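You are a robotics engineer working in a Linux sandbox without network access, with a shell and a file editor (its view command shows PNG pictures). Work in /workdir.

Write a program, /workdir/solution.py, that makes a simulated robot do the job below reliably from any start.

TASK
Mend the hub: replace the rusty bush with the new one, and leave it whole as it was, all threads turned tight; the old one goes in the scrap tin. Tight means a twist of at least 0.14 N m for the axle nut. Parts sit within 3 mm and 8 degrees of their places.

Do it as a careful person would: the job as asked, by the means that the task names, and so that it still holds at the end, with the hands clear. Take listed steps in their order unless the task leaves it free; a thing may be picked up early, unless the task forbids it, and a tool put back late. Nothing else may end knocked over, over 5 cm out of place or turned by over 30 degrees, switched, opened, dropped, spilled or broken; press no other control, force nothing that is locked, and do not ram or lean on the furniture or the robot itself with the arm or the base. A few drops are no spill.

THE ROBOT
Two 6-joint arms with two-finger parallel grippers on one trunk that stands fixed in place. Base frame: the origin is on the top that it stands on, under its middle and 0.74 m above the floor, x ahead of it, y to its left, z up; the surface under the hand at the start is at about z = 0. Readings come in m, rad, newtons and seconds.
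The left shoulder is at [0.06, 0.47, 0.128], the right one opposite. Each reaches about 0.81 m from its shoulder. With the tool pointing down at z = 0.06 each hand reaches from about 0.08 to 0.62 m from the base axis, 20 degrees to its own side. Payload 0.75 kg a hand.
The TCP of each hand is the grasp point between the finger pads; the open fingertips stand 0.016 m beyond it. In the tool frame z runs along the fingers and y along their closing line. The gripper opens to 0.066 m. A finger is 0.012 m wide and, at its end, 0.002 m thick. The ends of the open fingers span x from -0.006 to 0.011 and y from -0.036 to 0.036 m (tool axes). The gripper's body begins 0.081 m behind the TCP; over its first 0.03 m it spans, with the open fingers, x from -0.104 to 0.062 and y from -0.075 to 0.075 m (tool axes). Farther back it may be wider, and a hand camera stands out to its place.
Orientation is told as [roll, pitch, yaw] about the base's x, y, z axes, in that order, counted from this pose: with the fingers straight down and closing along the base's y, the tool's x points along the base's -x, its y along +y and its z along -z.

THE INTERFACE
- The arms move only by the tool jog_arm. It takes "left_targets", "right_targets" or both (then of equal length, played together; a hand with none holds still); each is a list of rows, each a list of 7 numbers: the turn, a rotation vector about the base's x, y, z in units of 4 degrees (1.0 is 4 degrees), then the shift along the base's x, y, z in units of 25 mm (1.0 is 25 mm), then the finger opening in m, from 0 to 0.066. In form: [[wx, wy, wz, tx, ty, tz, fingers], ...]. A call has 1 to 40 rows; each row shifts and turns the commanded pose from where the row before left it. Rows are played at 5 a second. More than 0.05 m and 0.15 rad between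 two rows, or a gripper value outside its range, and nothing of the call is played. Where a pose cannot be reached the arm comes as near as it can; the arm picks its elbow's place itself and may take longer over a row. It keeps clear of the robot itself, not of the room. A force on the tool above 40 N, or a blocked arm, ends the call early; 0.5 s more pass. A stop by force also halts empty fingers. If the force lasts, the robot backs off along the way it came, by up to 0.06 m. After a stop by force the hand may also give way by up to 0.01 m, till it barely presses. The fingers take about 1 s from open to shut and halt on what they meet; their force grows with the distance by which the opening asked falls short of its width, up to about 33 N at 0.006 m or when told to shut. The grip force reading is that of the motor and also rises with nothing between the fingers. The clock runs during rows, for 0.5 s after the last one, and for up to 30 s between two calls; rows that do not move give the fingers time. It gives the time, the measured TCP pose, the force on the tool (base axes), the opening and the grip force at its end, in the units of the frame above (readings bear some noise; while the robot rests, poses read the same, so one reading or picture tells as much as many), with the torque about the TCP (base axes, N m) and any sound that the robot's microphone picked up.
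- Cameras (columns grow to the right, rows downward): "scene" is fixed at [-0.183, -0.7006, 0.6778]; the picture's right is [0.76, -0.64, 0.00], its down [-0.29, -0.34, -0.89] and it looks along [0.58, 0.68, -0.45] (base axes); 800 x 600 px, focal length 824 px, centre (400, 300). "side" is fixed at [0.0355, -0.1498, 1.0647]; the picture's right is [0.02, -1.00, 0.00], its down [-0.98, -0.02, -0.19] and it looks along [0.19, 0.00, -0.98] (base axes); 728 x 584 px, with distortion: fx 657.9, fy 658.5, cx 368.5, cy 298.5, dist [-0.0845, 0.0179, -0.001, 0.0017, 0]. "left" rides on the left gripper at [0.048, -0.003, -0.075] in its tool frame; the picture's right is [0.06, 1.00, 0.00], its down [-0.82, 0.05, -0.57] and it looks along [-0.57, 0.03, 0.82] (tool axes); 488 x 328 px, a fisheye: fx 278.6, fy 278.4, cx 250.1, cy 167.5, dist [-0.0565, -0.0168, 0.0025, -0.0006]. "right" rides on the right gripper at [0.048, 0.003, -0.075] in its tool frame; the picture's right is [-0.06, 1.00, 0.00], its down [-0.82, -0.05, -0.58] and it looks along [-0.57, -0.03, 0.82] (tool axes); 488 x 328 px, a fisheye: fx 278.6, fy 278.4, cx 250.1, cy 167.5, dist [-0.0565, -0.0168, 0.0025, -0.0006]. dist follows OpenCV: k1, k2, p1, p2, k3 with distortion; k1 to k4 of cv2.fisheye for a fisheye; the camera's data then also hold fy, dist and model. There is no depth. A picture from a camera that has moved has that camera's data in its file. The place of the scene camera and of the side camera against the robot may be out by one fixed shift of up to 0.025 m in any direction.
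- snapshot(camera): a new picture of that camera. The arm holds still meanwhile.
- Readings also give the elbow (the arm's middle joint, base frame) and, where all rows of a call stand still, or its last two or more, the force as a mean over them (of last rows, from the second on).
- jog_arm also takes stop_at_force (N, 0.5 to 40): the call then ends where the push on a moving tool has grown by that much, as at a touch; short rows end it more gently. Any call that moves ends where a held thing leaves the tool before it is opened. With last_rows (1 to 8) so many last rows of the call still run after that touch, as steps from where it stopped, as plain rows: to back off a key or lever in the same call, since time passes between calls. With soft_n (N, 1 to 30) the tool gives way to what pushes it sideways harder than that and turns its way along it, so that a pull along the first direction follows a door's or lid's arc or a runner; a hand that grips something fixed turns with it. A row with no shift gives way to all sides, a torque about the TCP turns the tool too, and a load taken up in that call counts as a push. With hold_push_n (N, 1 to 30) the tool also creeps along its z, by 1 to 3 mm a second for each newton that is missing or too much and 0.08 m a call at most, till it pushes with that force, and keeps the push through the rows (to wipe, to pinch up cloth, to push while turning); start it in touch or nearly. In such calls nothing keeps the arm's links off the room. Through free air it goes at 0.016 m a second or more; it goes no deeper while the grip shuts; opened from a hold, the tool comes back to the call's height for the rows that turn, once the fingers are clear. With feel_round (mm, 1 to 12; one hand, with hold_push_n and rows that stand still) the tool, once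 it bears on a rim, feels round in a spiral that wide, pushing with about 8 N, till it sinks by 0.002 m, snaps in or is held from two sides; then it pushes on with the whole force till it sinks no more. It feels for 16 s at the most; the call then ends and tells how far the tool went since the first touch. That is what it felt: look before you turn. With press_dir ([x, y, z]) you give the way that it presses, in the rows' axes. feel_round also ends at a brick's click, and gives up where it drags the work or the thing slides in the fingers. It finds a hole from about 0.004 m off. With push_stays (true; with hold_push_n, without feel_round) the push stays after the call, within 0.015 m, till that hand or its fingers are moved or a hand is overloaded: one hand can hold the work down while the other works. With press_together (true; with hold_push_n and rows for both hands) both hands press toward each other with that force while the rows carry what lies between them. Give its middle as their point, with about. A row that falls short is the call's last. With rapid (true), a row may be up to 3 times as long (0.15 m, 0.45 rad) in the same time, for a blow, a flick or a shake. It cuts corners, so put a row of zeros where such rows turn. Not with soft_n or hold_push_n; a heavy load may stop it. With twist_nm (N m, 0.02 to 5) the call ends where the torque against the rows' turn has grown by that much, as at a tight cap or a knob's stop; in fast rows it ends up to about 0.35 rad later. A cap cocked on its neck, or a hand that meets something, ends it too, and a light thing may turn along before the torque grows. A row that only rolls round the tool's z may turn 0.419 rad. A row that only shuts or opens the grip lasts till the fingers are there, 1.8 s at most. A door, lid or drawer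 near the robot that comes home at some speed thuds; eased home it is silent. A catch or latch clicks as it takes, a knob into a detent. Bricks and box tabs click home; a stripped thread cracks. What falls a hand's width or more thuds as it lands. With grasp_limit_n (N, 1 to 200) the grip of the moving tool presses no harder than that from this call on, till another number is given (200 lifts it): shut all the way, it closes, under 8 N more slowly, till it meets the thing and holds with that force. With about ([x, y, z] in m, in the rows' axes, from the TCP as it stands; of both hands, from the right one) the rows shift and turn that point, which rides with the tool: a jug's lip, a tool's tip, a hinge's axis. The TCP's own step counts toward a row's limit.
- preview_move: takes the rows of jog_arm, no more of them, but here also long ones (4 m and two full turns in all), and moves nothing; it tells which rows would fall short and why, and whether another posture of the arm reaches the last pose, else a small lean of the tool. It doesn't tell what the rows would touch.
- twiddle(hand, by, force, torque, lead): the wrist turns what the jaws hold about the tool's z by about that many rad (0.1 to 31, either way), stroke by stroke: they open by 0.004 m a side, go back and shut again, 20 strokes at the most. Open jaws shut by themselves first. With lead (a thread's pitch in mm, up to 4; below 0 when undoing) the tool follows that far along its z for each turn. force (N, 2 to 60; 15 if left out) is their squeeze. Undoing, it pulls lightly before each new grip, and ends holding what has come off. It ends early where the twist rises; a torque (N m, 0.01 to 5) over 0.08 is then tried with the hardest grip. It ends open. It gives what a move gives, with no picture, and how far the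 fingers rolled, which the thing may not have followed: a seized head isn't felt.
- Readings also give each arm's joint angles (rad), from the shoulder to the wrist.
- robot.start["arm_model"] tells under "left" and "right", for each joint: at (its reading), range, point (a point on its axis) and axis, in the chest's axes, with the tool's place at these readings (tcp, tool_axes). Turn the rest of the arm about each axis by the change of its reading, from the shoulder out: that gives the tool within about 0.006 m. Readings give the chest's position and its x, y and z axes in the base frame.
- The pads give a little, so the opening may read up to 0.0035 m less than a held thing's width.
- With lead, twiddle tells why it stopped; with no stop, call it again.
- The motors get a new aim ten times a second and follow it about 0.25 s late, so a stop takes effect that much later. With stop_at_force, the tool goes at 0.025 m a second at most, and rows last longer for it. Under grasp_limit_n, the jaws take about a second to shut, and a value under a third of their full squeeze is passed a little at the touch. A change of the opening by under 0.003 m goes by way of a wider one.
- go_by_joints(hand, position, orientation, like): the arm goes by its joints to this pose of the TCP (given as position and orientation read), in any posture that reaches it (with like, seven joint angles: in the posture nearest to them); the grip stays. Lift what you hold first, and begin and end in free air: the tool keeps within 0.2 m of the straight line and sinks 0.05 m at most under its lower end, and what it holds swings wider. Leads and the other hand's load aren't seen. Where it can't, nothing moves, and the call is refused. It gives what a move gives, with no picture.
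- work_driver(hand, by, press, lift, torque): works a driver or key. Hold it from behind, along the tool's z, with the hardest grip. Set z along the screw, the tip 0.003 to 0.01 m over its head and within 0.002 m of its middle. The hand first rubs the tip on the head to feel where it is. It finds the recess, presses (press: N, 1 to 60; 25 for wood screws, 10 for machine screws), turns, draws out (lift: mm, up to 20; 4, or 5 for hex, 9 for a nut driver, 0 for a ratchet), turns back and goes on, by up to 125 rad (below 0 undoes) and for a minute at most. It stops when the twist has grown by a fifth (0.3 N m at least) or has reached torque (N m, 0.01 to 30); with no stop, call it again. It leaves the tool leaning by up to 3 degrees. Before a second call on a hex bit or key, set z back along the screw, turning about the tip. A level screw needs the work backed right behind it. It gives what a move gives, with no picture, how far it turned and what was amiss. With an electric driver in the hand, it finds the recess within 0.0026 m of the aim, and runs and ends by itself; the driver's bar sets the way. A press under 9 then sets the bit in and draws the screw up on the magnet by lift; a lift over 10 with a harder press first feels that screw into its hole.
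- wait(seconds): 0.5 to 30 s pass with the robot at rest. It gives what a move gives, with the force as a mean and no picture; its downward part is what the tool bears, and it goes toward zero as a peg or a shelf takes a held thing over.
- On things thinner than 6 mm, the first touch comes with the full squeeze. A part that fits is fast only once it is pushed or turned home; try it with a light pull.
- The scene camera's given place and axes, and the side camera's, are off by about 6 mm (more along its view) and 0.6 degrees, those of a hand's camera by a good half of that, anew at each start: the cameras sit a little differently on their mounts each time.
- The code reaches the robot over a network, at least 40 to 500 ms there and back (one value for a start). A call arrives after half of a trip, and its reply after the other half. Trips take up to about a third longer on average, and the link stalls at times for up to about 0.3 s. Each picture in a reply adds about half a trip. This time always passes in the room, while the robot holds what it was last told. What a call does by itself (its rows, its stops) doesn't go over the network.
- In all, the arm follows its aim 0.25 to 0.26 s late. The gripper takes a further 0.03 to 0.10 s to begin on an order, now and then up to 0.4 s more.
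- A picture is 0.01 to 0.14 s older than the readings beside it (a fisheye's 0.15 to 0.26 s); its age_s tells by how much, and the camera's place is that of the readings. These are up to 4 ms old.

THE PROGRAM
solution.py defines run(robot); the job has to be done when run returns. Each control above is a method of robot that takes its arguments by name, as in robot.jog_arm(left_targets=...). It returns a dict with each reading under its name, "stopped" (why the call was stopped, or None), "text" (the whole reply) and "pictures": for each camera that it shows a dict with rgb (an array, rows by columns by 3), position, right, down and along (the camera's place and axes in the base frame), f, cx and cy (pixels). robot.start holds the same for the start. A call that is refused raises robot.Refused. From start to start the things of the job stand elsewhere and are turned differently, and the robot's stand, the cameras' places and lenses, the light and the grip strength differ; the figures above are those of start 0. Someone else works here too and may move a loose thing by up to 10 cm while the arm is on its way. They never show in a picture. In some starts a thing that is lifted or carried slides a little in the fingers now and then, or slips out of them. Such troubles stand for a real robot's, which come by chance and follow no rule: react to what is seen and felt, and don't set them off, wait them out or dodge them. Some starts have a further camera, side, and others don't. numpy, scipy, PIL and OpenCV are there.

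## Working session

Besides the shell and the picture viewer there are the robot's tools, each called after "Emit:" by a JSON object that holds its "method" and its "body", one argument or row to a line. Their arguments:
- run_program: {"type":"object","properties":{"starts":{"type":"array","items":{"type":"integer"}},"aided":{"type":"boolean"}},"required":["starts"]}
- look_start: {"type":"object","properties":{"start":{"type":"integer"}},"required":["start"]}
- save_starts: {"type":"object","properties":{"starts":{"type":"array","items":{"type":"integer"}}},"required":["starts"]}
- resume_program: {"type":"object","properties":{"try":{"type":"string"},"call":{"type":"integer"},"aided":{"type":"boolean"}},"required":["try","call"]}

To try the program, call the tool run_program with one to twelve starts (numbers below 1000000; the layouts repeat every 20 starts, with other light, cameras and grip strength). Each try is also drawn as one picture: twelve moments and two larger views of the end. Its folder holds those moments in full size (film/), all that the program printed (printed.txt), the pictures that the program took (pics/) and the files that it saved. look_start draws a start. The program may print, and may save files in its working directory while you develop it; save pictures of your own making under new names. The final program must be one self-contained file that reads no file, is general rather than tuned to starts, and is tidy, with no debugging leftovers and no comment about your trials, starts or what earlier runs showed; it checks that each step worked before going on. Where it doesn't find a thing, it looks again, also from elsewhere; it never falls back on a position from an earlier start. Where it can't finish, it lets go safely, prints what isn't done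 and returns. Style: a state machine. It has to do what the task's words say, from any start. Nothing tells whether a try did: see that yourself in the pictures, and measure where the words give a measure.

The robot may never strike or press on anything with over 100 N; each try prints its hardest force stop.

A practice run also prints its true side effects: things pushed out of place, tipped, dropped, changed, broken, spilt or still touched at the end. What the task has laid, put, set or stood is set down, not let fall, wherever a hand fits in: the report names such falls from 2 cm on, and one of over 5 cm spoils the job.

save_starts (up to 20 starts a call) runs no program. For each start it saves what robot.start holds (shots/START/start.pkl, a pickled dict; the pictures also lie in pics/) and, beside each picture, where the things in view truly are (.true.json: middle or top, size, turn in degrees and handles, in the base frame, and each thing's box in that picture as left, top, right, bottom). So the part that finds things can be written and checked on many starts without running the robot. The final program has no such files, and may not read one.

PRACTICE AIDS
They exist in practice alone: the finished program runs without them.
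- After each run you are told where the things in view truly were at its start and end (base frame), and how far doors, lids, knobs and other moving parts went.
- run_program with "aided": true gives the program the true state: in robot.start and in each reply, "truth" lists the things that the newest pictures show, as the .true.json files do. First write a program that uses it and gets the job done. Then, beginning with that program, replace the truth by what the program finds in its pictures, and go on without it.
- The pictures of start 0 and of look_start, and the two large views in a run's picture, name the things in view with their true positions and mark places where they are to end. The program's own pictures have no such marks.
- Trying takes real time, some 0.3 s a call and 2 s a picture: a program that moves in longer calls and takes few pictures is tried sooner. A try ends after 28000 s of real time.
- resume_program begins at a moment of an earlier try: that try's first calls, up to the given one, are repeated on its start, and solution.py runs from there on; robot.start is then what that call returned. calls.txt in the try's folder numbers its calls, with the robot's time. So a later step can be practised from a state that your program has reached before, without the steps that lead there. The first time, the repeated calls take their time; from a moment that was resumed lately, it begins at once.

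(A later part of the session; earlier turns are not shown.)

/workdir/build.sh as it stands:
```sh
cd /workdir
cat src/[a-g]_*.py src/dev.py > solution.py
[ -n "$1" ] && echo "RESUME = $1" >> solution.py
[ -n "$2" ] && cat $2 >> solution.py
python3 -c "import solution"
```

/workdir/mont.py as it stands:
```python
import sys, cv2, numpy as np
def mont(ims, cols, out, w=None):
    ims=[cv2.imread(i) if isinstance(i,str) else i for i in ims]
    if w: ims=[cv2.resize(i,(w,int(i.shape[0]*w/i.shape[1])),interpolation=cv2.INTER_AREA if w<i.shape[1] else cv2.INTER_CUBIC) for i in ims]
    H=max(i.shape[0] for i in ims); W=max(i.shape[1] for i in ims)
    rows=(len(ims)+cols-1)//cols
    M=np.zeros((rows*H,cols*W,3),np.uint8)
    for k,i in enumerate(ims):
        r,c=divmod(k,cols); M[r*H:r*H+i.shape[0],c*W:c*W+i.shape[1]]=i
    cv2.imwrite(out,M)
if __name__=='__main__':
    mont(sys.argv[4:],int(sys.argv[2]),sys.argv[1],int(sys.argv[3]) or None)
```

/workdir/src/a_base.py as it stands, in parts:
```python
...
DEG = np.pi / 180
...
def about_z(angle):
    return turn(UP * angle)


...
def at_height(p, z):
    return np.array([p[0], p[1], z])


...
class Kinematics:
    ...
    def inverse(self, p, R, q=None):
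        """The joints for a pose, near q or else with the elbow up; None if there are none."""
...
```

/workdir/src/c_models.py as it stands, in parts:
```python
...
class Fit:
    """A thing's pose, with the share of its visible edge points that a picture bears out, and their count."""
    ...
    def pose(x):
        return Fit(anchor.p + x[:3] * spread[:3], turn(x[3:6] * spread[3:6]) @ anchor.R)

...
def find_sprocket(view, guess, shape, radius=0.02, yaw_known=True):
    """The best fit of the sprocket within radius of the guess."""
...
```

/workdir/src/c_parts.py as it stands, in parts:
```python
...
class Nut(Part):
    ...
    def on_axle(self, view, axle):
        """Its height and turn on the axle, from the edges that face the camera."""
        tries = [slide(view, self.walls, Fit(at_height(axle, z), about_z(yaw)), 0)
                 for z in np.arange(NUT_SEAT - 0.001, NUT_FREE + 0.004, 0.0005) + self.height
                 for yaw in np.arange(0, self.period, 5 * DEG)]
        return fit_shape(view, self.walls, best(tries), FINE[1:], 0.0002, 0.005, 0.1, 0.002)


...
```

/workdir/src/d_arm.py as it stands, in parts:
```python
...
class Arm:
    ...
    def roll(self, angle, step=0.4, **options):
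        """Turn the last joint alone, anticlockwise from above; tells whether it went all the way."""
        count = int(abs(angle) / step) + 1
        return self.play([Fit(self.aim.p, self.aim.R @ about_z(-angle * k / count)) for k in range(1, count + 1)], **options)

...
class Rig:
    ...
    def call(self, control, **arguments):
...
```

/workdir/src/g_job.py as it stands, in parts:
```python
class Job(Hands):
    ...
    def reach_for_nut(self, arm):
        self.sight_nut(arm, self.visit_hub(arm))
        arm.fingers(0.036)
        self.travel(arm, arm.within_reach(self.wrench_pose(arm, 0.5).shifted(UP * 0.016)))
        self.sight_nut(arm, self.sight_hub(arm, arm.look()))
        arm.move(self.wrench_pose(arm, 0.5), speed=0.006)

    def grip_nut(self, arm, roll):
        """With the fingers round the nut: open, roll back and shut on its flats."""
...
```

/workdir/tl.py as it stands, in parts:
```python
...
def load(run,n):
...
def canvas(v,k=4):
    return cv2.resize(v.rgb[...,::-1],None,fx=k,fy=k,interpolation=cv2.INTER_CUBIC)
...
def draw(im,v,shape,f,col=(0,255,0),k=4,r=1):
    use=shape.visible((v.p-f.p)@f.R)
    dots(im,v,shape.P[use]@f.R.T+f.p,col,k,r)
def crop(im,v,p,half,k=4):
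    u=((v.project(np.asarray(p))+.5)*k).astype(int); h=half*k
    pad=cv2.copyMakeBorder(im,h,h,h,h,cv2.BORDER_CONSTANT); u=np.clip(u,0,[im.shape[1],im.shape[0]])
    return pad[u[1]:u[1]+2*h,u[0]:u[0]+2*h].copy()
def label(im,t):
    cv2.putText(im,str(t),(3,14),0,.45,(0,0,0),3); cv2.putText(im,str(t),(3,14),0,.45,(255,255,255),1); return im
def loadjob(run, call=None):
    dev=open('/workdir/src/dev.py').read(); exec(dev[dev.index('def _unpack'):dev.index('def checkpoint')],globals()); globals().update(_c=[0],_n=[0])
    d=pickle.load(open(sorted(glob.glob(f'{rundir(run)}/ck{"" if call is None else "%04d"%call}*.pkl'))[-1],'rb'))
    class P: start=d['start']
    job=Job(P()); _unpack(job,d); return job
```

Emit:
{"method": "resume_program", "body": {
  "try": "025_start13",
  "call": 299,
  "aided": true
}}

```text
start 13: the program ran to its end; ended at 1023 s after 140 calls; force stops 0; side effects: none; picture: runs/026_start13/film.png
truly, at the start (base frame, m): rear wheel hub middle [0.321, 0.059, 0.083], turned -94.0 degrees; bush middle [0.256, 0.188, 0.024], turned 72.0 degrees; gold sprocket middle [0.321, 0.059, 0.105], turned -94.0 degrees; axle spacer middle [0.321, 0.059, 0.132], turned -94.0 degrees; axle nut middle [0.321, 0.059, 0.144], turned -94.0 degrees; tin top [0.349, 0.226, 0.016], turned 104.0 degrees; scrap tin middle [0.349, 0.226, 0.027], turned 104.0 degrees; grey job board middle [0.345, 0.027, 0.01], turned -89.0 degrees; orange t-shirt middle [0.458, 0.447, 0.044], its own corners (two of the hem, then the upper outer ends) [[0.552, 0.455, 0.003], [0.448, 0.429, 0.002], [0.539, 0.576, 0.012], [0.527, 0.388, 0.001]], the middle of its top edge [0.348, 0.479, 0.005], 12% lying open; rear hub leaflet middle [0.609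, 0.025, 0.133], turned -90.0 degrees
truly, at the end (base frame, m): rear wheel hub middle [0.321, 0.058, 0.083], turned -94.0 degrees; bush middle [0.345, 0.031, 0.09], turned -94.0 degrees; bush middle [0.349, 0.083, 0.09], turned -94.0 degrees; bush middle [0.297, 0.086, 0.09], turned 77.0 degrees; bush middle [0.293, 0.034, 0.09], turned -94.0 degrees; gold sprocket middle [0.321, 0.058, 0.105], turned -94.0 degrees; axle spacer middle [0.321, 0.058, 0.132], turned -92.0 degrees; axle nut middle [0.321, 0.058, 0.144], turned 153.0 degrees; rusty bush middle [0.357, 0.218, 0.028], turned -69.0 degrees; tin top [0.35, 0.225, 0.016], turned 104.0 degrees; grey job board middle [0.345, 0.026, 0.01], turned -89.0 degrees; scrap tin middle [0.35, 0.225, 0.027], turned 104.0 degrees; brake pad carton middle [0.285, -0.48, 0.011], turned -90.0 degrees; spark plug carton middle [0.215, -0.48, 0.012], turned -90.0 degrees; fork seal carton middle [0.368, -0.48, 0.01], turned -90.0 degrees; rear hub leaflet middle [0.609, 0.025, 0.133], turned -90.0 degrees
truly, parts that move: green flat box left back ear turns from 90 (shut) to 0 (open) degrees: 0 at the start, 0 to 0 on the way, 0 at the end; green flat box left side turns from 90 (shut) to 0 (open) degrees: 0 at the start, 0 to 0 on the way, 0 at the end; green flat box left lid wing turns from 90 (shut) to 0 (open) degrees: 0 at the start, 0 to 0 on the way, 0 at the end
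[439] tighten_nut: the nut does not show on the axle
```

```bash
cd /workdir; cut -c1-230 runs/026*/trace.txt
```

```text
   # ===== fit_spacer at call 299
300 719 r [ 280.1 -399.7  253.6] [ 0.5 -1.1 -0.1] F [0 1 4] Tz 0.0 gap 57.9    
301 726 l [322.9  59.6 196.8] [ -0.2  -0.5 -57.8] F [-2  5 -2] Tz 0.02 gap 42.0    
302 snap63 l
   # hub 0.96 165 [ 0.2 -1.  -1.2] [ 0.1 -0.1  0.2]
303 732 l [164.6 218.6  79.5] [ -0.1   0.3 -68.5] F [ 0 -3  0] Tz 0.08 gap 42.0    
304 snap64 l
   # recognise spacer 1.0 [ 0.1 -0.6 -2.1] [-0.2 -0.  -0. ]
305 735 l [164.6 218.6  79.5] [ -0.1   0.2 -68.5] F [ 0 -2 -1] Tz 0.06 gap 42.0    
306 737 l [165.  208.   36.7] [ -0.    0.3 -70.5] F [ 1 -2 -2] Tz -0.03 gap 42.0    
307 snap65 l
   # recognise spacer 0.88 [0.1 1.8 2.5] [-0.2  0.1 -0. ]
308 740 l [164.8 209.5  21.9] [  0.1   0.2 -70.3] F [ 0  0 -2] Tz 0.06 gap 42.0    
309 742 l [164.5 209.3  21.9] [ -0.1   0.2 -70.3] F [ 0 -1  0] Tz -0.06 gap 20.8    
310 744 l [165.6 208.6  31. ] [ -0.    0.2 -70.3] F [0 0 2] Tz 0.03 gap 20.8    
311 747 l [164.8 209.9  52.8] [ -0.1  -0.1 -70.4] F [-1  2 -2] Tz 0.03 gap 20.8    
312 snap66 l
   # in hand spacer 0.98 [-0.2  0.7  0.9] [0.9 0.1 0. ]
313 754 l [327.4  42.2 185.8] [ -0.3  -1.4 -53.7] F [-2  4 -1] Tz -0.03 gap 20.8    
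314 snap67 l
   # in hand spacer 0.89 [-0.1  0.1  0.1] [ 0.9  0.5 -0. ]
   # hub 0.95 132 [-0.  -0.4 -0.6] [ 0.1 -0.2  0. ]
315 757 l [330.1  42.6 181.8] [ -0.1  -1.7 -53.6] F [ 2 -3  1] Tz -0.02 gap 20.8    
316 759 l [329.2  43.  177.9] [ -0.5  -1.5 -53.5] F [-2  4 -5] Tz 0.0 gap 20.8    
317 snap68 l
   # in hand spacer 0.94 [-0.1  0.1  0.1] [ 0.3  0.1 -0. ]
   # hub 0.96 134 [0.  0.3 0. ] [-0.1  0.1  0.1]
318 762 l [329.7  42.5 180.8] [ -0.3  -1.6 -53.6] F [ 2 -3  1] Tz 0.03 gap 20.8    
319 764 l [329.9  42.5 174.9] [ -0.8  -1.8 -53.5] F [ 0  0 -2] Tz -0.02 gap 20.8    
320 766 l [331.   42.6 171.5] [ -0.3  -2.  -53.8] F [ 5 -9  3] Tz -0.03 gap 20.8    
321 768 l [330.1  43.1 169.1] [ -0.6  -1.9 -53.7] F [-1  3 -3] Tz 0.0 gap 20.8    
322 770 l [330.1  43.  167. ] [ -0.6  -1.9 -53.7] F [-4  8 -5] Tz 0.02 gap 20.8    
323 772 l [330.2  43.4 161.6] [ -0.6  -1.9 -53.7] F [-1  0 -2] Tz 0.01 gap 20.8    
324 774 l [329.8  43.6 158.4] [ -0.6  -1.9 -53.7] F [-4  7 -5] Tz -0.03 gap 20.8    
325 776 l [330.2  43.6 155.4] [ -0.5  -1.9 -53.4] F [-2  3 -3] Tz -0.02 gap 20.8    
326 778 l [330.   43.7 151.7] [ -0.5  -2.  -53.5] F [-2  3 -3] Tz -0.06 gap 20.8    
327 780 l [330.4  43.9 150.8] [ -0.5  -2.  -53.7] F [-6 10 -2] Tz -0.03 gap 20.8    
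328 782 l [330.2  43.8 146. ] [ -0.4  -2.  -53.6] F [-5  8 -4] Tz 0.0 gap 20.8    
329 784 l [330.3  43.9 143.5] [ -0.6  -1.9 -53.7] F [-2  5 -2] Tz -0.02 gap 20.8    
330 786 l [330.6  43.6 143.1] [ -0.6  -2.1 -53.7] F [ 2 -2  8] Tz -0.01 gap 20.8    
331 788 l [330.6  43.6 143.1] [ -0.6  -2.4 -53.8] F [-2  5  6] Tz -0.01 gap 20.8    
332 790 l [330.6  43.7 144.3] [ -0.5  -2.3 -53.8] F [ 4 -4  2] Tz 0.05 gap 20.8    
   # lowered [0.4 1.3 0.4] [-0.2 -0.1 -0.1]
333 snap69 l
   # in hand spacer 0.74 [-0.2  0.3  0.7] [ 2.8  1.7 -0. ]
   # hub 0.96 111 [ 0.1  0.8 -0.7] [-0.1 -0.2  0. ]
   # seen height 1.8
334 793 l [330.5  42.8 144.9] [ -0.6  -2.1 -53.8] F [ 0  0 -1] Tz -0.01 gap 38.0    
335 795 l [330.3  42.7 164.1] [ -0.7  -1.8 -53.8] F [-2  3 -4] Tz 0.01 gap 38.0    
336 798 l [323.7  56.9 190.4] [  0.1   0.4 -57.6] F [ 0  0 -4] Tz -0.05 gap 38.0    
337 snap70 l
   # hub 0.92 156 [-0.3 -1.   1. ] [ 0.1  0.3 -0.1]
   # seated spacer 0.67 [0.3 0.4 0.1] [ 0.2  0.  -0. ]
   # ===== fit_nut at call 337
338 806 l [269.3 358.5  78.3] [ -0.1   0.1 -28.9] F [ 1 -1 -2] Tz -0.03 gap 38.0    
339 snap71 l
   # recognise axle nut 1.0 [-0.4  0.8  1.8] [-0.1 -0.1 -0. ]
340 808 l [269.6 358.4  78.6] [ -0.1   0.  -28.7] F [ 3 -1 -3] Tz -0.02 gap 39.1    
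341 811 l [274.9 354.9  39.4] [  0.1   0.1 -30. ] F [ 0 -1  0] Tz -0.04 gap 39.1    
342 snap72 l
   # recognise axle nut 0.98 [-0.8  1.1  0.1] [-0.2 -0.1  0. ]
343 814 l [273.2 355.7  23.9] [  0.   -0.1 -29.6] F [ 1 -2 -1] Tz -0.02 gap 39.1    
344 816 l [273.3 355.4  24. ] [ -0.   -0.2 -29.7] F [ 1 -1  0] Tz 0.01 gap 18.0    
345 818 l [275.7 354.7  33.7] [  0.1  -0.6 -29.5] F [-1  0 -1] Tz 0.05 gap 18.0    
346 821 l [274.3 354.4  55.1] [  0.   -0.6 -29.5] F [ 2  0 -2] Tz 0.03 gap 18.0    
347 snap73 l
   # in hand axle nut 0.98 [-0.1 -0.1  0. ] [-0.5 -0.1  0.4]
348 829 l [327.1  46.5 187.6] [  0.3  -0.6 -53.6] F [-4  8 -2] Tz -0.04 gap 18.0    
349 snap74 l
   # in hand axle nut 0.87 [0.1 0.1 0.3] [ 0.2 -0.3  0.7]
   # hub 0.96 134 [-0.1 -0.1 -0.4] [-0.   0.1  0. ]
350 832 l [326.5  45.2 181. ] [  0.    0.2 -54.6] F [-6  9 -5] Tz 0.0 gap 18.0    
351 834 l [327.3  45.1 179.7] [  0.    0.1 -54.7] F [-2  3 -2] Tz -0.02 gap 18.0    
352 snap75 l
   # in hand axle nut 0.85 [-0.2  0.3  0.6] [ 0.4 -0.1  0.1]
   # hub 0.91 131 [ 0.   0.2 -0.3] [-0. -0.  0.]
353 837 l [328.1  45.2 178.5] [ -0.3   0.  -54.7] F [-4  8 -4] Tz 0.02 gap 18.0    
354 839 l [329.1  43.6 179.3] [ -0.3  -0.5 -55. ] F [ 4 -6  1] Tz -0.01 gap 18.0    
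355 841 l [327.8  45.5 178. ] [ -0.3   0.1 -54.7] F [ 2 -2 -1] Tz 0.03 gap 18.0    
356 843 l [329.1  43.6 179.9] [ -0.3  -0.6 -55. ] F [ 1 -1  0] Tz -0.03 gap 18.0    
357 845 l [328.1  44.8 179.2] [ -0.3  -0.1 -54.7] F [-5  8 -5] Tz 0.0 gap 18.0    
358 847 l [328.4  44.5 175.8] [ -0.3  -0.1 -55. ] F [ 2 -3  1] Tz -0.01 gap 18.0    
359 849 l [328.1  44.7 171.9] [ -0.3   0.1 -54.8] F [  6 -10   3] Tz -0.02 gap 18.0    
360 851 l [328.4  45.  168.8] [ -0.2   0.1 -54.8] F [ 0  2 -2] Tz -0.02 gap 18.0    
361 853 l [328.7  45.2 166.2] [ -0.2   0.  -54.8] F [-4  8 -4] Tz 0.0 gap 18.0    
362 855 l [328.7  45.4 164.4] [ -0.2  -0.  -54.7] F [-5  9 -3] Tz -0.02 gap 18.0    
363 857 l [328.7  45.4 164.4] [ -0.4  -0.3 -54.8] F [0 0 7] Tz -0.03 gap 18.0    
364 859 l [329.1  45.  167.3] [ -0.4  -0.2 -54.8] F [ 2 -2  2] Tz 0.0 gap 18.0    
   # lowered [0.4 0.5 2.8] [-0.2 -0.  -0.1]
365 snap76 l
   # in hand axle nut 0.87 [ 0.1 -0.1 -0.3] [-0.3 -0.   0.5]
   # hub 0.97 125 [ 0.1  0.3 -0.1] [ 0.1 -0.2  0.1]
   # seen height 2.6
366 862 l [329.2  44.7 167.3] [ -0.6  -0.2 -54.9] F [0 0 0] Tz -0.02 gap 35.2    
367 864 l [329.2  44.5 187.5] [ -0.5  -0.3 -55. ] F [-1  1 -1] Tz 0.01 gap 35.2    
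368 866 l [323.9  57.1 188.5] [  0.2   0.5 -57.6] F [  8 -13   2] Tz -0.02 gap 35.2    
369 snap77 l
   # hub 0.93 154 [ 0.1 -0.4  0.8] [ 0.   0.  -0.1]
   # seated axle nut 0.77 [ 0.7 -0.5 -2.5] [-0.2 -0.1 -0.4]
   # ===== run_nut_down at call 369
370 870 l [321.7  58.2 191.6] [ -0.2   0.3 -58.1] F [  7 -11   2] Tz 0.01 gap 35.2    
371 snap78 l
   # hub 0.93 156 [-0.2  0.  -0. ] [ 0.   0.1 -0.1]
   # nut 0.93 [0.2 0.1 6. ] 4
372 872 l [321.7  58.3 191.7] [ -0.1   0.2 -58. ] F [ 5 -9  3] Tz 0.02 gap 35.2    
373 874 l [326.   45.8 185.8] [ -0.1  -0.7 -56. ] F [-7 11 -4] Tz -0.01 gap 35.2    
374 snap79 l
   # hub 0.91 151 [ 0.  -0.  -0.4] [ 0.  -0.1  0.1]
   # nut 0.79 [0.2 0.2 6.4] 5
375 878 l [327.3  45.9 167.3] [  0.2  -0.2 -54.6] F [-5 10 -5] Tz -0.03 gap 35.2    
376 879 l [327.4  45.8 167.7] [  0.2  -0.2 -54.6] F [-5  7 -3] Tz -0.03 gap 35.2    
377 882 l [328.   45.  168.2] [-0.4  0.2 88.3] F [ 2 -2  3] Tz -0.04 gap 35.2    
378 snap80 l
   # hub 0.89 142 [ 0.8 -0.6 -0.3] [ 0.2  0.4 -0.2]
   # nut 0.71 [-0.   0.   8.4] 4
379 886 l [327.6  44.4 166. ] [ 0.1 -0.  64.3] F [ 1 -3  0] Tz 0.01 gap 35.2    
380 888 l [328.6  44.7 168.1] [ 0.   0.  64.6] F [ 3 -6  3] Tz 0.01 gap 35.2    
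381 890 l [328.6  44.7 167.8] [ 0.   0.  64.6] F [ 0 -1  0] Tz -0.03 gap 35.2    
382 892 l [327.7  46.3 166.2] [ 0.4 -0.3 64.3] F [1 0 0] Tz 0.01 gap 35.2    
   # grip [-0.2  0.9 -0.2] [ 0.4  0.3 -0.2]
383 893 l [327.7  46.3 166.3] [ 0.4 -0.2 64.3] F [0 0 0] Tz -0.03 gap 18.0    
384 898 l [327.5  46.5 165.8] [ -0.4  -0.5 146.5] F [-1  1  0] Tz 0.02 gap 18.0 {'twist_nm': 0.15}   
385 899 l [327.5  46.4 165.9] [ -0.4  -0.5 146. ] F [-2  3 -2] Tz -0.01 gap 35.9    
386 903 l [327.8  45.9 166.2] [ 0.1 -0.5 88.8] F [-5  8 -4] Tz 0.0 gap 35.9    
387 snap81 l
   # hub 0.91 140 [-0.2 -0.7 -0.6] [-0.2 -0.1 -0. ]
   # nut 0.83 [-0.   0.   7.8] 26
388 906 l [328.2  45.6 162.3] [ 0.1 -0.5 86.5] F [-2  4 -5] Tz -0.04 gap 35.9    
389 908 l [327.8  44.9 167.2] [ 0.3 -0.2 86.4] F [ 4 -7  3] Tz -0.02 gap 35.9    
390 910 l [328.1  45.7 165.7] [-0.  -0.6 86.2] F [ 2 -4  2] Tz -0.01 gap 35.9    
   # grip [ 0.2  0.2 -0.1] [ 0.6 -0.  -0.2]
391 912 l [327.8  45.5 165.7] [ 0.  -0.5 86.1] F [ 4 -4  1] Tz 0.0 gap 18.2    
392 916 l [329.1  46.1 164.8] [ -0.4  -0.4 146.4] F [-2  4  0] Tz -0.01 gap 18.2 {'twist_nm': 0.15}   
393 918 l [328.4  45.7 165.1] [ -0.4  -0.4 145.8] F [-4  7 -4] Tz 0.03 gap 36.0    
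394 921 l [327.9  45.6 165.5] [ 0.3 -0.5 89. ] F [-1  1 -2] Tz 0.01 gap 36.0    
395 snap82 l
   # hub 0.93 140 [ 0.3  0.  -0. ] [ 0.1 -0.   0.2]
   # nut 0.74 [0.  0.1 6.8] 26
396 924 l [327.9  44.6 162.6] [ 0.1 -0.1 85.9] F [ 1 -2 -2] Tz 0.01 gap 36.0    
397 926 l [327.3  45.3 164.2] [ 0.3 -0.3 85.9] F [ 3 -5  1] Tz -0.01 gap 36.0    
   # grip [-0.6 -0.2 -0.7] [ 0.3  0.2 -0.2]
398 928 l [327.3  45.3 164.2] [ 0.3 -0.3 85.9] F [-2  2  0] Tz -0.02 gap 18.1    
399 933 l [328.8  46.2 163.8] [ -0.3  -0.4 146.2] F [-3  6 -2] Tz 0.02 gap 18.1 {'twist_nm': 0.15}   
400 935 l [327.   44.9 163.9] [ -0.3  -0.4 146. ] F [-2  2 -3] Tz 0.02 gap 36.2    
401 938 l [327.4  45.6 165.5] [ 0.4 -0.5 88.1] F [-3  5 -2] Tz -0.02 gap 36.2    
402 snap83 l
   # hub 0.89 141 [-0.2 -0.1 -0. ] [-0.1  0.  -0.1]
   # nut 0.81 [0.  0.  5.7] 26
403 942 l [327.8  45.2 162. ] [ 0.1 -0.2 86.3] F [  6 -10   3] Tz 0.01 gap 36.2    
404 944 l [327.4  45.6 162.7] [ 0.1 -0.3 86.3] F [-2  4 -4] Tz 0.03 gap 36.2    
   # grip [-0.6  0.2 -0.9] [ 0.3  0.1 -0.2]
405 945 l [327.6  45.7 163.5] [ 0.1 -0.3 86.3] F [-3  7  0] Tz 0.03 gap 18.1    
406 950 l [328.9  46.4 163.1] [ -0.2  -0.3 146.1] F [-1  3 -1] Tz 0.05 gap 18.1 {'twist_nm': 0.15}   
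407 951 l [327.9  46.2 163.3] [ -0.3  -0.5 145.8] F [-2  4 -5] Tz 0.03 gap 36.3    
408 955 l [327.3  45.6 165.2] [ 0.4 -0.3 88.9] F [-2  3 -3] Tz -0.04 gap 36.3    
409 snap84 l
   # hub 0.91 138 [-0.1  0.1  0.1] [0.  0.1 0.2]
   # nut 0.81 [0.  0.  4.7] 27
410 958 l [327.5  45.3 162.9] [ 0.1  0.  86.7] F [ 0  0 -3] Tz 0.0 gap 36.3    
   # grip [-0.4 -0.1  0.2] [-0.   0.1  0.1]
411 960 l [327.7  45.6 163.1] [ 0.1 -0.  86.7] F [0 2 0] Tz -0.01 gap 18.1    
412 964 l [329.1  46.4 162.1] [ -0.1  -0.2 145.9] F [-5  8 -4] Tz -0.01 gap 18.1 {'twist_nm': 0.15}   
413 966 l [328.5  45.5 164.5] [ -0.1  -0.1 145.5] F [-3  7 -5] Tz 0.06 gap 36.2    
414 970 l [327.9  45.3 164.9] [ 0.2 -0.  88.6] F [ 3 -4  1] Tz -0.05 gap 36.2    
415 snap85 l
   # hub 0.93 139 [ 0.  -0.1 -0. ] [ 0.  -0.  -0.1]
   # nut 0.86 [0.  0.  3.8] 26
416 973 l [328.7  45.5 161.1] [-0.2 -0.  86.5] F [ 5 -9  2] Tz 0.0 gap 36.2    
417 975 l [327.3  45.7 161.5] [ 0.2 -0.  86.1] F [  7 -11   3] Tz 0.01 gap 36.2    
   # grip [-0.6  0.2 -0.4] [ 0.1  0.2 -0.3]
418 976 l [327.4  46.2 162. ] [ 0.3 -0.1 86.1] F [-3  3  1] Tz 0.0 gap 18.4    
419 981 l [328.5  46.8 161. ] [ -0.2  -0.3 146.5] F [-5  8 -4] Tz 0.04 gap 18.4 {'twist_nm': 0.15}   
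420 983 l [327.8  46.3 161.2] [ -0.2  -0.2 146.3] F [ 4 -4  0] Tz 0.02 gap 36.1    
421 986 l [327.6  45.6 163.7] [ 0.1 -0.2 88.4] F [ 0  0 -1] Tz 0.01 gap 36.1    
422 snap86 l
   # hub 0.93 138 [-0.  -0.  -0.2] [-0.  -0.1  0.1]
   # nut 0.71 [0.  0.  2.9] 27
423 990 l [327.3  46.1 163. ] [ 0.1 -0.  86.7] F [-3  6 -3] Tz 0.02 gap 36.1    
424 992 l [328.4  44.7 162.6] [-0.3  0.4 86.7] F [ 4 -7  3] Tz -0.02 gap 36.1    
425 994 l [327.8  45.4 159.5] [-0.1  0.2 86.7] F [ 5 -8  2] Tz -0.03 gap 36.1    
426 996 l [328.   45.4 162.4] [-0.1  0.2 86.7] F [ 1 -2  1] Tz -0.04 gap 36.1    
   # grip [ 0.  -0.   1.6] [-0.2 -0.1  0.1]
427 997 l [327.9  45.4 162.5] [-0.1  0.2 86.7] F [-2  4  0] Tz -0.01 gap 18.1    
428 1002 l [329.3  46.5 161.8] [  0.2   0.3 146.1] F [0 0 0] Tz 0.05 gap 18.1 {'twist_nm': 0.15}   
429 1004 l [328.5  46.  161.7] [  0.2   0.3 145.6] F [ 2 -2 -1] Tz 0.02 gap 36.2    
430 1008 l [327.3  45.1 162.1] [-0.3  0.3 88.7] F [2 0 0] Tz 0.03 gap 36.2    
431 snap87 l
   # hub 0.9 139 [-0.  -0.1  0.3] [-0.  -0.1 -0.1]
   # nut 0.76 [0.1 0.  1.6] 27
432 1010 l [327.2  45.6 161.4] [-0.1  0.1 87.4] F [-1  2 -1] Tz 0.0 gap 36.2    
433 1012 l [327.6  45.1 161.3] [-0.2  0.2 87.4] F [-2  4 -2] Tz 0.0 gap 36.2    
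434 1014 l [328.4  45.2 160.5] [-0.3  0.3 87.4] F [0 0 0] Tz -0.03 gap 36.2    
   # grip [ 0.5 -0.2  0.8] [-0.3 -0.2  0.2]
435 1016 l [327.7  44.9 160.5] [-0.2  0.3 87.3] F [-2  3  0] Tz -0.02 gap 18.1    
436 1019 l [326.7  47.8 160. ] [  0.1   0.3 -26.7] F [ 5 -8  3] Tz -0.18 gap 18.1 {'twist_nm': 0.15} stopped in row 9 (left hand): the torque grew by the amount asked; the commanded pose is n {'stopped in row 9 (left hand)': 'the 
   # ===== tighten_nut at call 436
437 1021 l [326.1  48.5 160.1] [  0.3   0.5 -25.5] F [-4  7 -4] Tz -0.05 gap 36.1    
438 1022 l [326.4  48.7 160.2] [ 0.7 -0.2 17.6] F [0 3 0] Tz 0.01 gap 36.1    
439 snap88 l
   # hub 0.91 136 [-1.1  0.8 -0.1] [0.  0.1 0.2]
   # nut 0.37 [-0.   0.1 -0.4] 34
   # tighten_nut: the nut does not show on the axle
```

```bash
cd /workdir; cat > t.py <<'E'
from tl import *
job=loadjob('026',436)
ims=[]
for n in (76,78,79,80,81,84,87,88):
    v=load('026',n); m=v.meta
    seen=find_sprocket(v,job.hub,job.sprocket.shape,0.006)
    cam=job.hub@seen.inverse()@Fit(v.p,v.R); v.p,v.R=cam.p,cam.R
    f0=job.nut.on_axle(v,job.hub.p)
    print(n,f0.share,f0.count,f0.p)
    k=5
    im=canvas(v,k); c=at_height(job.hub.p,0.148); a=crop(im,v,c,45,k); draw(im,v,job.nut.walls,f0,k=k,r=1.5)
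    ims.append(np.vstack([label(a,n),crop(im,v,c,45,k)]))
cv2.imwrite('v/a0.png',cv2.resize(np.vstack([np.hstack(ims[:4]),np.hstack(ims[4:])]),None,fx=.8,fy=.8,interpolation=cv2.INTER_AREA))
E
python3 t.py
```

```text
76 0.6578947368421053 38 [0.3282 0.0456 0.1602]
78 0.9069767441860465 43 [0.3281 0.0456 0.1561]
79 0.7857142857142857 42 [0.3281 0.0456 0.1564]
80 0.7068965517241379 58 [0.3279 0.0455 0.1584]
81 0.8333333333333334 42 [0.3279 0.0455 0.1578]
84 0.8095238095238095 42 [0.3279 0.0455 0.1547]
87 0.7619047619047619 42 [0.328  0.0455 0.1516]
88 0.37209302325581395 43 [0.3279 0.0455 0.1496]
```

View /workdir/v/a0.png

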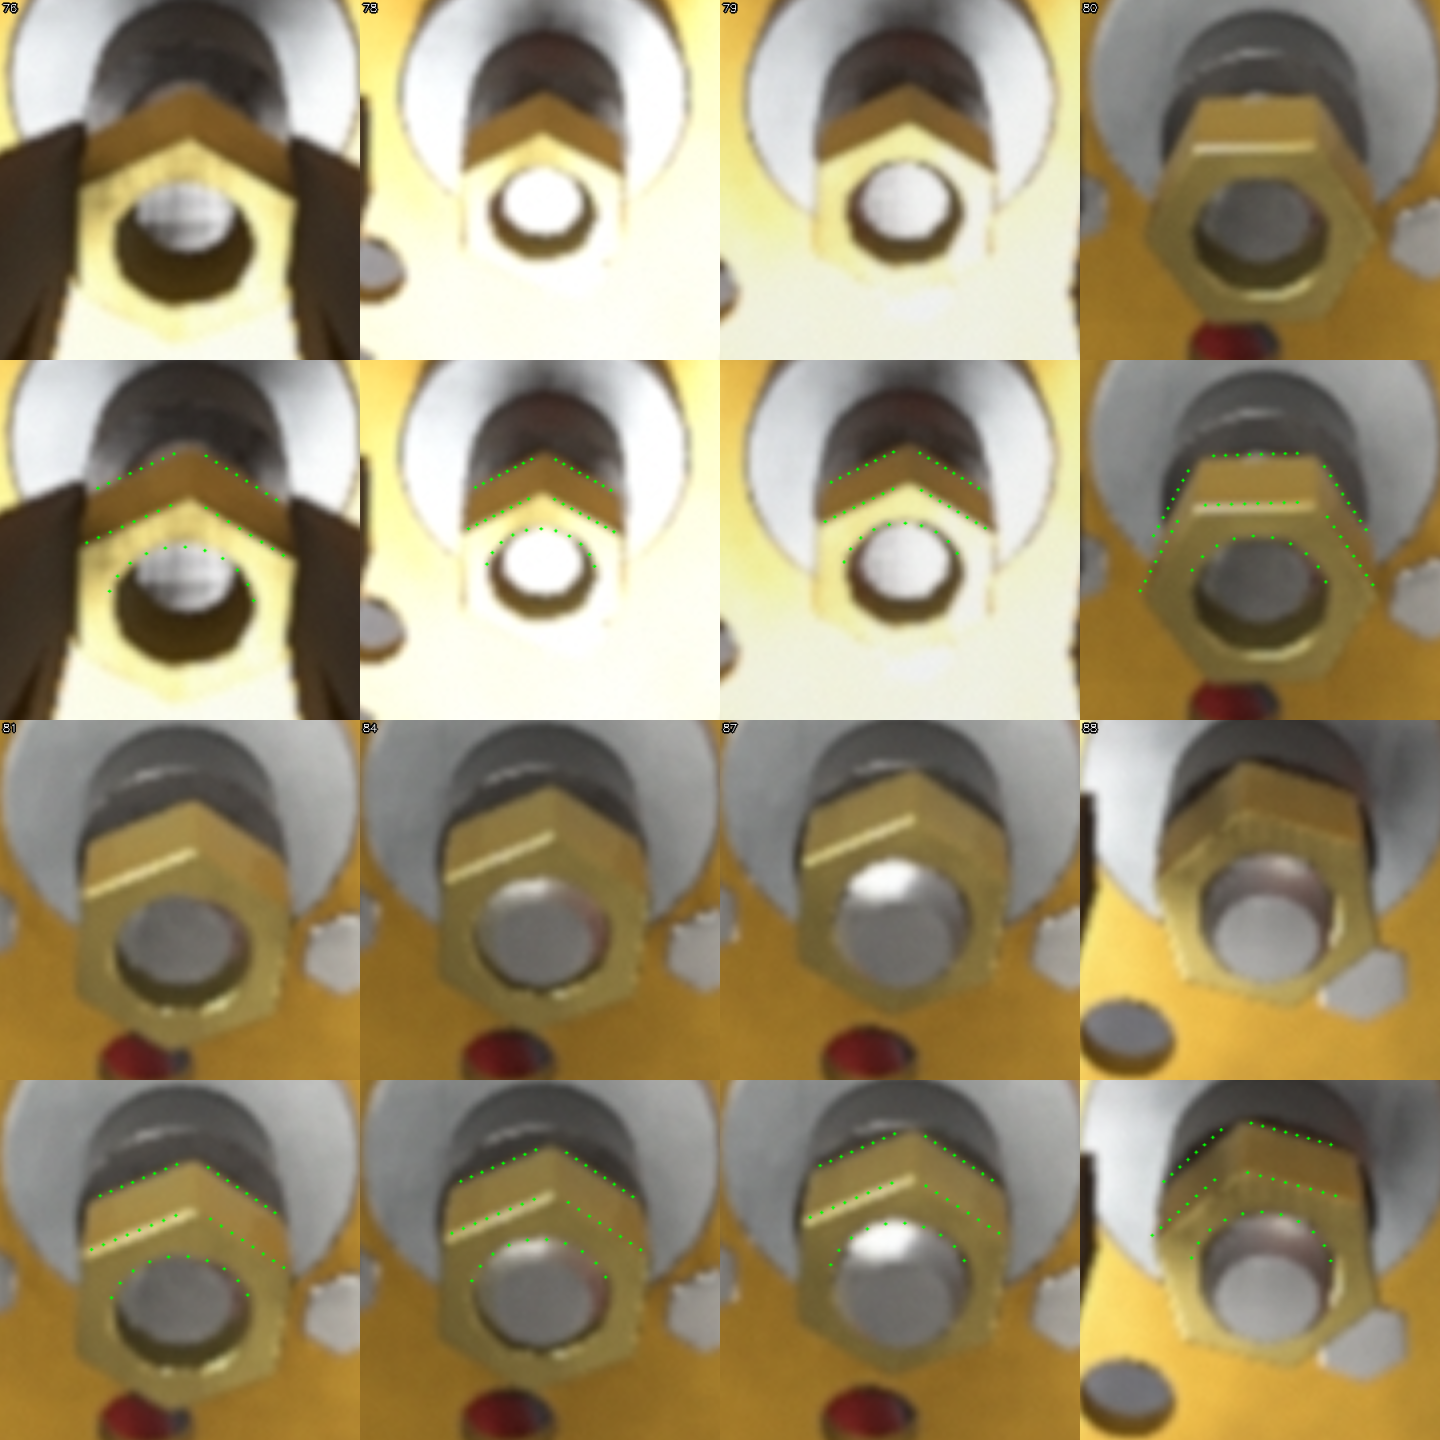

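```bash
cd /workdir; cat > x_t.py <<'E'
def experiment(job):
    arm = job.wrench; nut = job.nut
    job.nut.pose = Fit(at_height(job.hub.p, 0.15), about_z(arm.tool.yaw))
    def yaw():
        t = [t for t in job.rig.call('snapshot', camera='left').get('truth', []) if t['name'] == 'axle nut']
        return t and (t[0]['yaw'], t[0]['foot_top_z'])
    def sn(arm, view): pass
    job.sight_nut = sn
    print('start', yaw())
    job.grip_nut(arm, 1.5)
    print('gripped', yaw())
    for k in range(26):
        arm.roll(-0.03)
        r = job.rig.call('wait', seconds=0.5)
        print(k, round(arm.tool.yaw / DEG, 1), round(arm.aim.yaw / DEG, 1), r['left_torque'][2], round(arm.gap * 1000, 1), yaw() if k % 3 == 0 else '', [l for l in r['text'].split('\n') if 'sound' in l or 'crack' in l])
E
./build.sh "('026',436)" x_t.py
```

```text
(no output)
```

Emit:
{"method": "resume_program", "body": {
  "try": "026_start13",
  "call": 436,
  "aided": true
}}

```text
start 13: the program ran to its end; ended at 1109 s after 70 calls; force stops 0; side effects: rh nut is still touched; picture: runs/027_start13/film.png
truly, at the start (base frame, m): rear wheel hub middle [0.321, 0.059, 0.083], turned -94.0 degrees; bush middle [0.256, 0.188, 0.024], turned 72.0 degrees; gold sprocket middle [0.321, 0.059, 0.105], turned -94.0 degrees; axle spacer middle [0.321, 0.059, 0.132], turned -94.0 degrees; axle nut middle [0.321, 0.059, 0.144], turned -94.0 degrees; tin top [0.349, 0.226, 0.016], turned 104.0 degrees; scrap tin middle [0.349, 0.226, 0.027], turned 104.0 degrees; grey job board middle [0.345, 0.027, 0.01], turned -89.0 degrees; orange t-shirt middle [0.458, 0.447, 0.044], its own corners (two of the hem, then the upper outer ends) [[0.552, 0.455, 0.003], [0.448, 0.429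, 0.002], [0.539, 0.576, 0.012], [0.527, 0.388, 0.001]], the middle of its top edge [0.348, 0.479, 0.005], 12% lying open; rear hub leaflet middle [0.609, 0.025, 0.133], turned -90.0 degrees
truly, at the end (base frame, m): rear wheel hub middle [0.321, 0.058, 0.083], turned -94.0 degrees; gold sprocket middle [0.321, 0.057, 0.104], turned -95.0 degrees; axle spacer middle [0.321, 0.058, 0.132], turned -98.0 degrees; axle nut middle [0.321, 0.058, 0.144], turned 139.0 degrees; rusty bush middle [0.358, 0.217, 0.028], turned -69.0 degrees; tin top [0.35, 0.225, 0.016], turned 104.0 degrees; grey job board middle [0.345, 0.026, 0.01], turned -89.0 degrees; scrap tin middle [0.35, 0.225, 0.027], turned 104.0 degrees; brake pad carton middle [0.285, -0.48, 0.011], turned -90.0 degrees; spark plug carton middle [0.215, -0.48, 0.012], turned -90.0 degrees; fork seal carton middle [0.368, -0.48, 0.01], turned -90.0 degrees; rear hub leaflet middle [0.609, 0.025, 0.133], turned -90.0 degrees; green flat box left back ear middle [0.264, -0.59, 0.002], turned to 0.0 degrees (shut 90.0, open 0.0); green flat box left side middle [0.158, -0.589, 0.002], turned to 0.0 degrees (shut 90.0, open 0.0); green flat box left lid wing middle [0.368, -0.6, 0.002], turned to 0.0 degrees (shut 90.0, open 0.0); green flat box left front ear middle [0.051, -0.589, 0.002], turned to -0.0 degrees (shut 90.0, open 0.0)
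truly, parts that move: green flat box left back ear turns from 90 (shut) to 0 (open) degrees: 0 at the start, 0 to 0 on the way, 0 at the end; green flat box left side turns from 90 (shut) to 0 (open) degrees: 0 at the start, 0 to 0 on the way, 0 at the end; green flat box left lid wing turns from 90 (shut) to 0 (open) degrees: 0 at the start, 0 to 0 on the way, 0 at the end; green flat box back wall turns from 90 (shut) to 0 (open) degrees: -0 at the start, -0 to -0 on the way, -0 at the end; green flat box lid turns from 90 (shut) to 0 (open) degrees: 0 at the start, 0 to 0 on the way, 0 at the end; green flat box lid flap turns from 90 (shut) to 0 (open) degrees: 0 at the start, 0 to 0 on the way, 0 at the end; green flat box left front ear turns from 90 (shut) to 0 (open) degrees: -0 at the start, -0 to -0 on the way, -0 at the end
start (153.0, [0.139, 0.15])
gripped (153.0, [0.139, 0.15])
0 152.9 149.2 0.05 18.0 (153.0, [0.139, 0.15]) []
1 151.6 147.5 0.13 18.1  []
2 150.3 145.8 0.17 18.1  []
3 148.8 144.1 0.21 18.2 (151.0, [0.139, 0.15]) []
4 147.1 142.3 0.21 18.2  []
5 145.3 140.6 0.3 18.3  []
6 143.9 138.9 0.32 18.6 (148.0, [0.139, 0.15]) []
7 141.8 137.2 0.25 18.5  []
8 140.5 135.4 0.28 18.6  []
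9 138.9 133.7 0.29 18.7 (146.0, [0.139, 0.15]) []
10 136.7 132.0 0.26 19.1  []
11 135.4 130.3 0.27 19.1  []
12 133.8 128.6 0.24 19.2 (144.0, [0.139, 0.15]) []
13 131.8 126.8 0.27 19.3  []
14 130.1 125.1 0.25 19.4  []
15 128.3 123.4 0.3 19.3 (142.0, [0.139, 0.15]) []
16 126.4 121.7 0.27 19.4  []
17 124.6 119.9 0.25 19.5  []
18 122.8 118.2 0.24 20.0 (140.0, [0.139, 0.15]) []
19 121.2 116.5 0.24 20.1  []
20 119.5 114.8 0.22 20.1  []
21 117.9 113.1 0.25 20.1 (139.0, [0.139, 0.15]) []
22 115.7 111.3 0.19 19.8  []
23 114.4 109.6 0.25 19.8  []
24 111.0 107.9 -0.03 17.5 (139.0, [0.139, 0.15]) []
25 109.4 106.2 -0.02 17.2  []
```

```bash
cd /workdir; cat > x_t.py <<'E'
def experiment(job):
    arm = job.wrench; nut = job.nut
    def yaw():
        t = [t for t in job.rig.call('snapshot', camera='left').get('truth', []) if t['name'] == 'axle nut']
        return t and t[0]['yaw']
    def steps(n, d):
        out = []
        for k in range(n):
            arm.roll(d)
            r = job.rig.call('wait', seconds=0.5)
            out.append(f"{arm.tool.yaw / DEG:.0f}:{r['left_torque'][2]:+.2f}" + (f'[{yaw():.0f}]' if k % 2 else ''))
        print(' '.join(out))
    job.reach_for_nut(arm)
    job.grip_nut(arm, -1.0)
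    print('orig', yaw())
    steps(22, 0.03)
    job.grip_nut(arm, 1.0)
    print('retighten', yaw())
    steps(26, -0.03)
    print('undo')
    job.sight_nut = lambda arm, view: None
    job.nut.pose = Fit(job.nut.pose.p, about_z(np.radians(yaw())))
    job.grip_nut(arm, -1.0)
    steps(20, 0.03)
E
./build.sh "('018',19)" x_t.py
```

```text
(no output)
```

Emit:
{"method": "resume_program", "body": {
  "try": "018_start13",
  "call": 19,
  "aided": true
}}

```text
start 13: the program ran to its end; ended at 309 s after 199 calls; force stops 0; side effects: rh nut is still touched; picture: runs/028_start13/film.png
truly, at the start (base frame, m): rear wheel hub middle [0.321, 0.059, 0.083], turned -94.0 degrees; bush middle [0.256, 0.188, 0.024], turned 72.0 degrees; gold sprocket middle [0.321, 0.059, 0.105], turned -94.0 degrees; axle spacer middle [0.321, 0.059, 0.132], turned -94.0 degrees; axle nut middle [0.321, 0.059, 0.144], turned -94.0 degrees; tin top [0.349, 0.226, 0.016], turned 104.0 degrees; scrap tin middle [0.349, 0.226, 0.027], turned 104.0 degrees; grey job board middle [0.345, 0.027, 0.01], turned -89.0 degrees; orange t-shirt middle [0.458, 0.447, 0.044], its own corners (two of the hem, then the upper outer ends) [[0.552, 0.455, 0.003], [0.448, 0.429, 0.002], [0.539, 0.576, 0.012], [0.527, 0.388, 0.001]], the middle of its top edge [0.348, 0.479, 0.005], 12% lying open; rear hub leaflet middle [0.609, 0.025, 0.133], turned -90.0 degrees
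truly, at the end (base frame, m): rear wheel hub middle [0.321, 0.059, 0.083], turned -94.0 degrees; bush middle [0.256, 0.188, 0.024], turned 72.0 degrees; gold sprocket middle [0.321, 0.059, 0.105], turned -94.0 degrees; axle spacer middle [0.321, 0.059, 0.132], turned -94.0 degrees; axle nut middle [0.321, 0.059, 0.145], turned -67.0 degrees; tin top [0.349, 0.225, 0.016], turned 104.0 degrees; grey job board middle [0.345, 0.026, 0.01], turned -89.0 degrees; scrap tin middle [0.349, 0.225, 0.027], turned 104.0 degrees; brake pad carton middle [0.285, -0.48, 0.011], turned -90.0 degrees; spark plug carton middle [0.215, -0.48, 0.012], turned -90.0 degrees; fork seal carton middle [0.368, -0.48, 0.01], turned -90.0 degrees; rear hub leaflet middle [0.609, 0.025, 0.133], turned -90.0 degrees; green flat box left back ear middle [0.264, -0.59, 0.002], turned to 0.0 degrees (shut 90.0, open 0.0); green flat box left side middle [0.158, -0.589, 0.002], turned to 0.0 degrees (shut 90.0, open 0.0); green flat box left lid wing middle [0.368, -0.6, 0.002], turned to 0.0 degrees (shut 90.0, open 0.0); green flat box left front ear middle [0.051, -0.589, 0.002], turned to -0.0 degrees (shut 90.0, open 0.0)
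truly, parts that move: green flat box left back ear turns from 90 (shut) to 0 (open) degrees: 0 at the start, 0 to 0 on the way, 0 at the end; green flat box left side turns from 90 (shut) to 0 (open) degrees: 0 at the start, 0 to 0 on the way, 0 at the end; green flat box left lid wing turns from 90 (shut) to 0 (open) degrees: 0 at the start, 0 to 0 on the way, 0 at the end; green flat box left front ear turns from 90 (shut) to 0 (open) degrees: -0 at the start, -0 to -0 on the way, -0 at the end
orig -94.0
88:-0.04 89:-0.07[-91] 91:-0.07 93:-0.08[-88] 95:-0.06 96:-0.06[-84] 98:-0.06 100:-0.01[-81] 102:-0.04 104:-0.06[-77] 105:-0.04 107:-0.02[-74] 109:-0.03 110:-0.04[-70] 112:-0.04 114:-0.07[-67] 115:-0.03 117:-0.06[-63] 119:-0.02 121:-0.04[-60] 122:-0.02 124:+0.00[-56]
retighten -56.0
122:+0.01 120:+0.06[-59] 119:+0.04 117:+0.06[-63] 115:+0.02 113:+0.04[-66] 112:+0.02 110:+0.03[-70] 108:+0.04 107:+0.03[-73] 105:+0.04 103:+0.06[-77] 102:+0.01 100:+0.04[-80] 98:+0.02 96:+0.04[-83] 95:+0.02 93:+0.01[-87] 91:+0.08 90:+0.06[-90] 88:+0.08 86:+0.05[-93] 84:+0.12 83:+0.09[-97] 81:+0.12 80:+0.08[-100]
undo
81:-0.09 83:-0.08[-98] 85:-0.10 86:-0.07[-95] 88:-0.01 90:-0.06[-91] 92:-0.08 93:-0.07[-88] 95:-0.05 97:-0.05[-84] 98:-0.02 100:-0.03[-81] 102:-0.06 104:-0.04[-77] 105:-0.07 107:-0.02[-74] 109:-0.05 111:-0.03[-70] 113:-0.04 114:-0.07[-67]
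```

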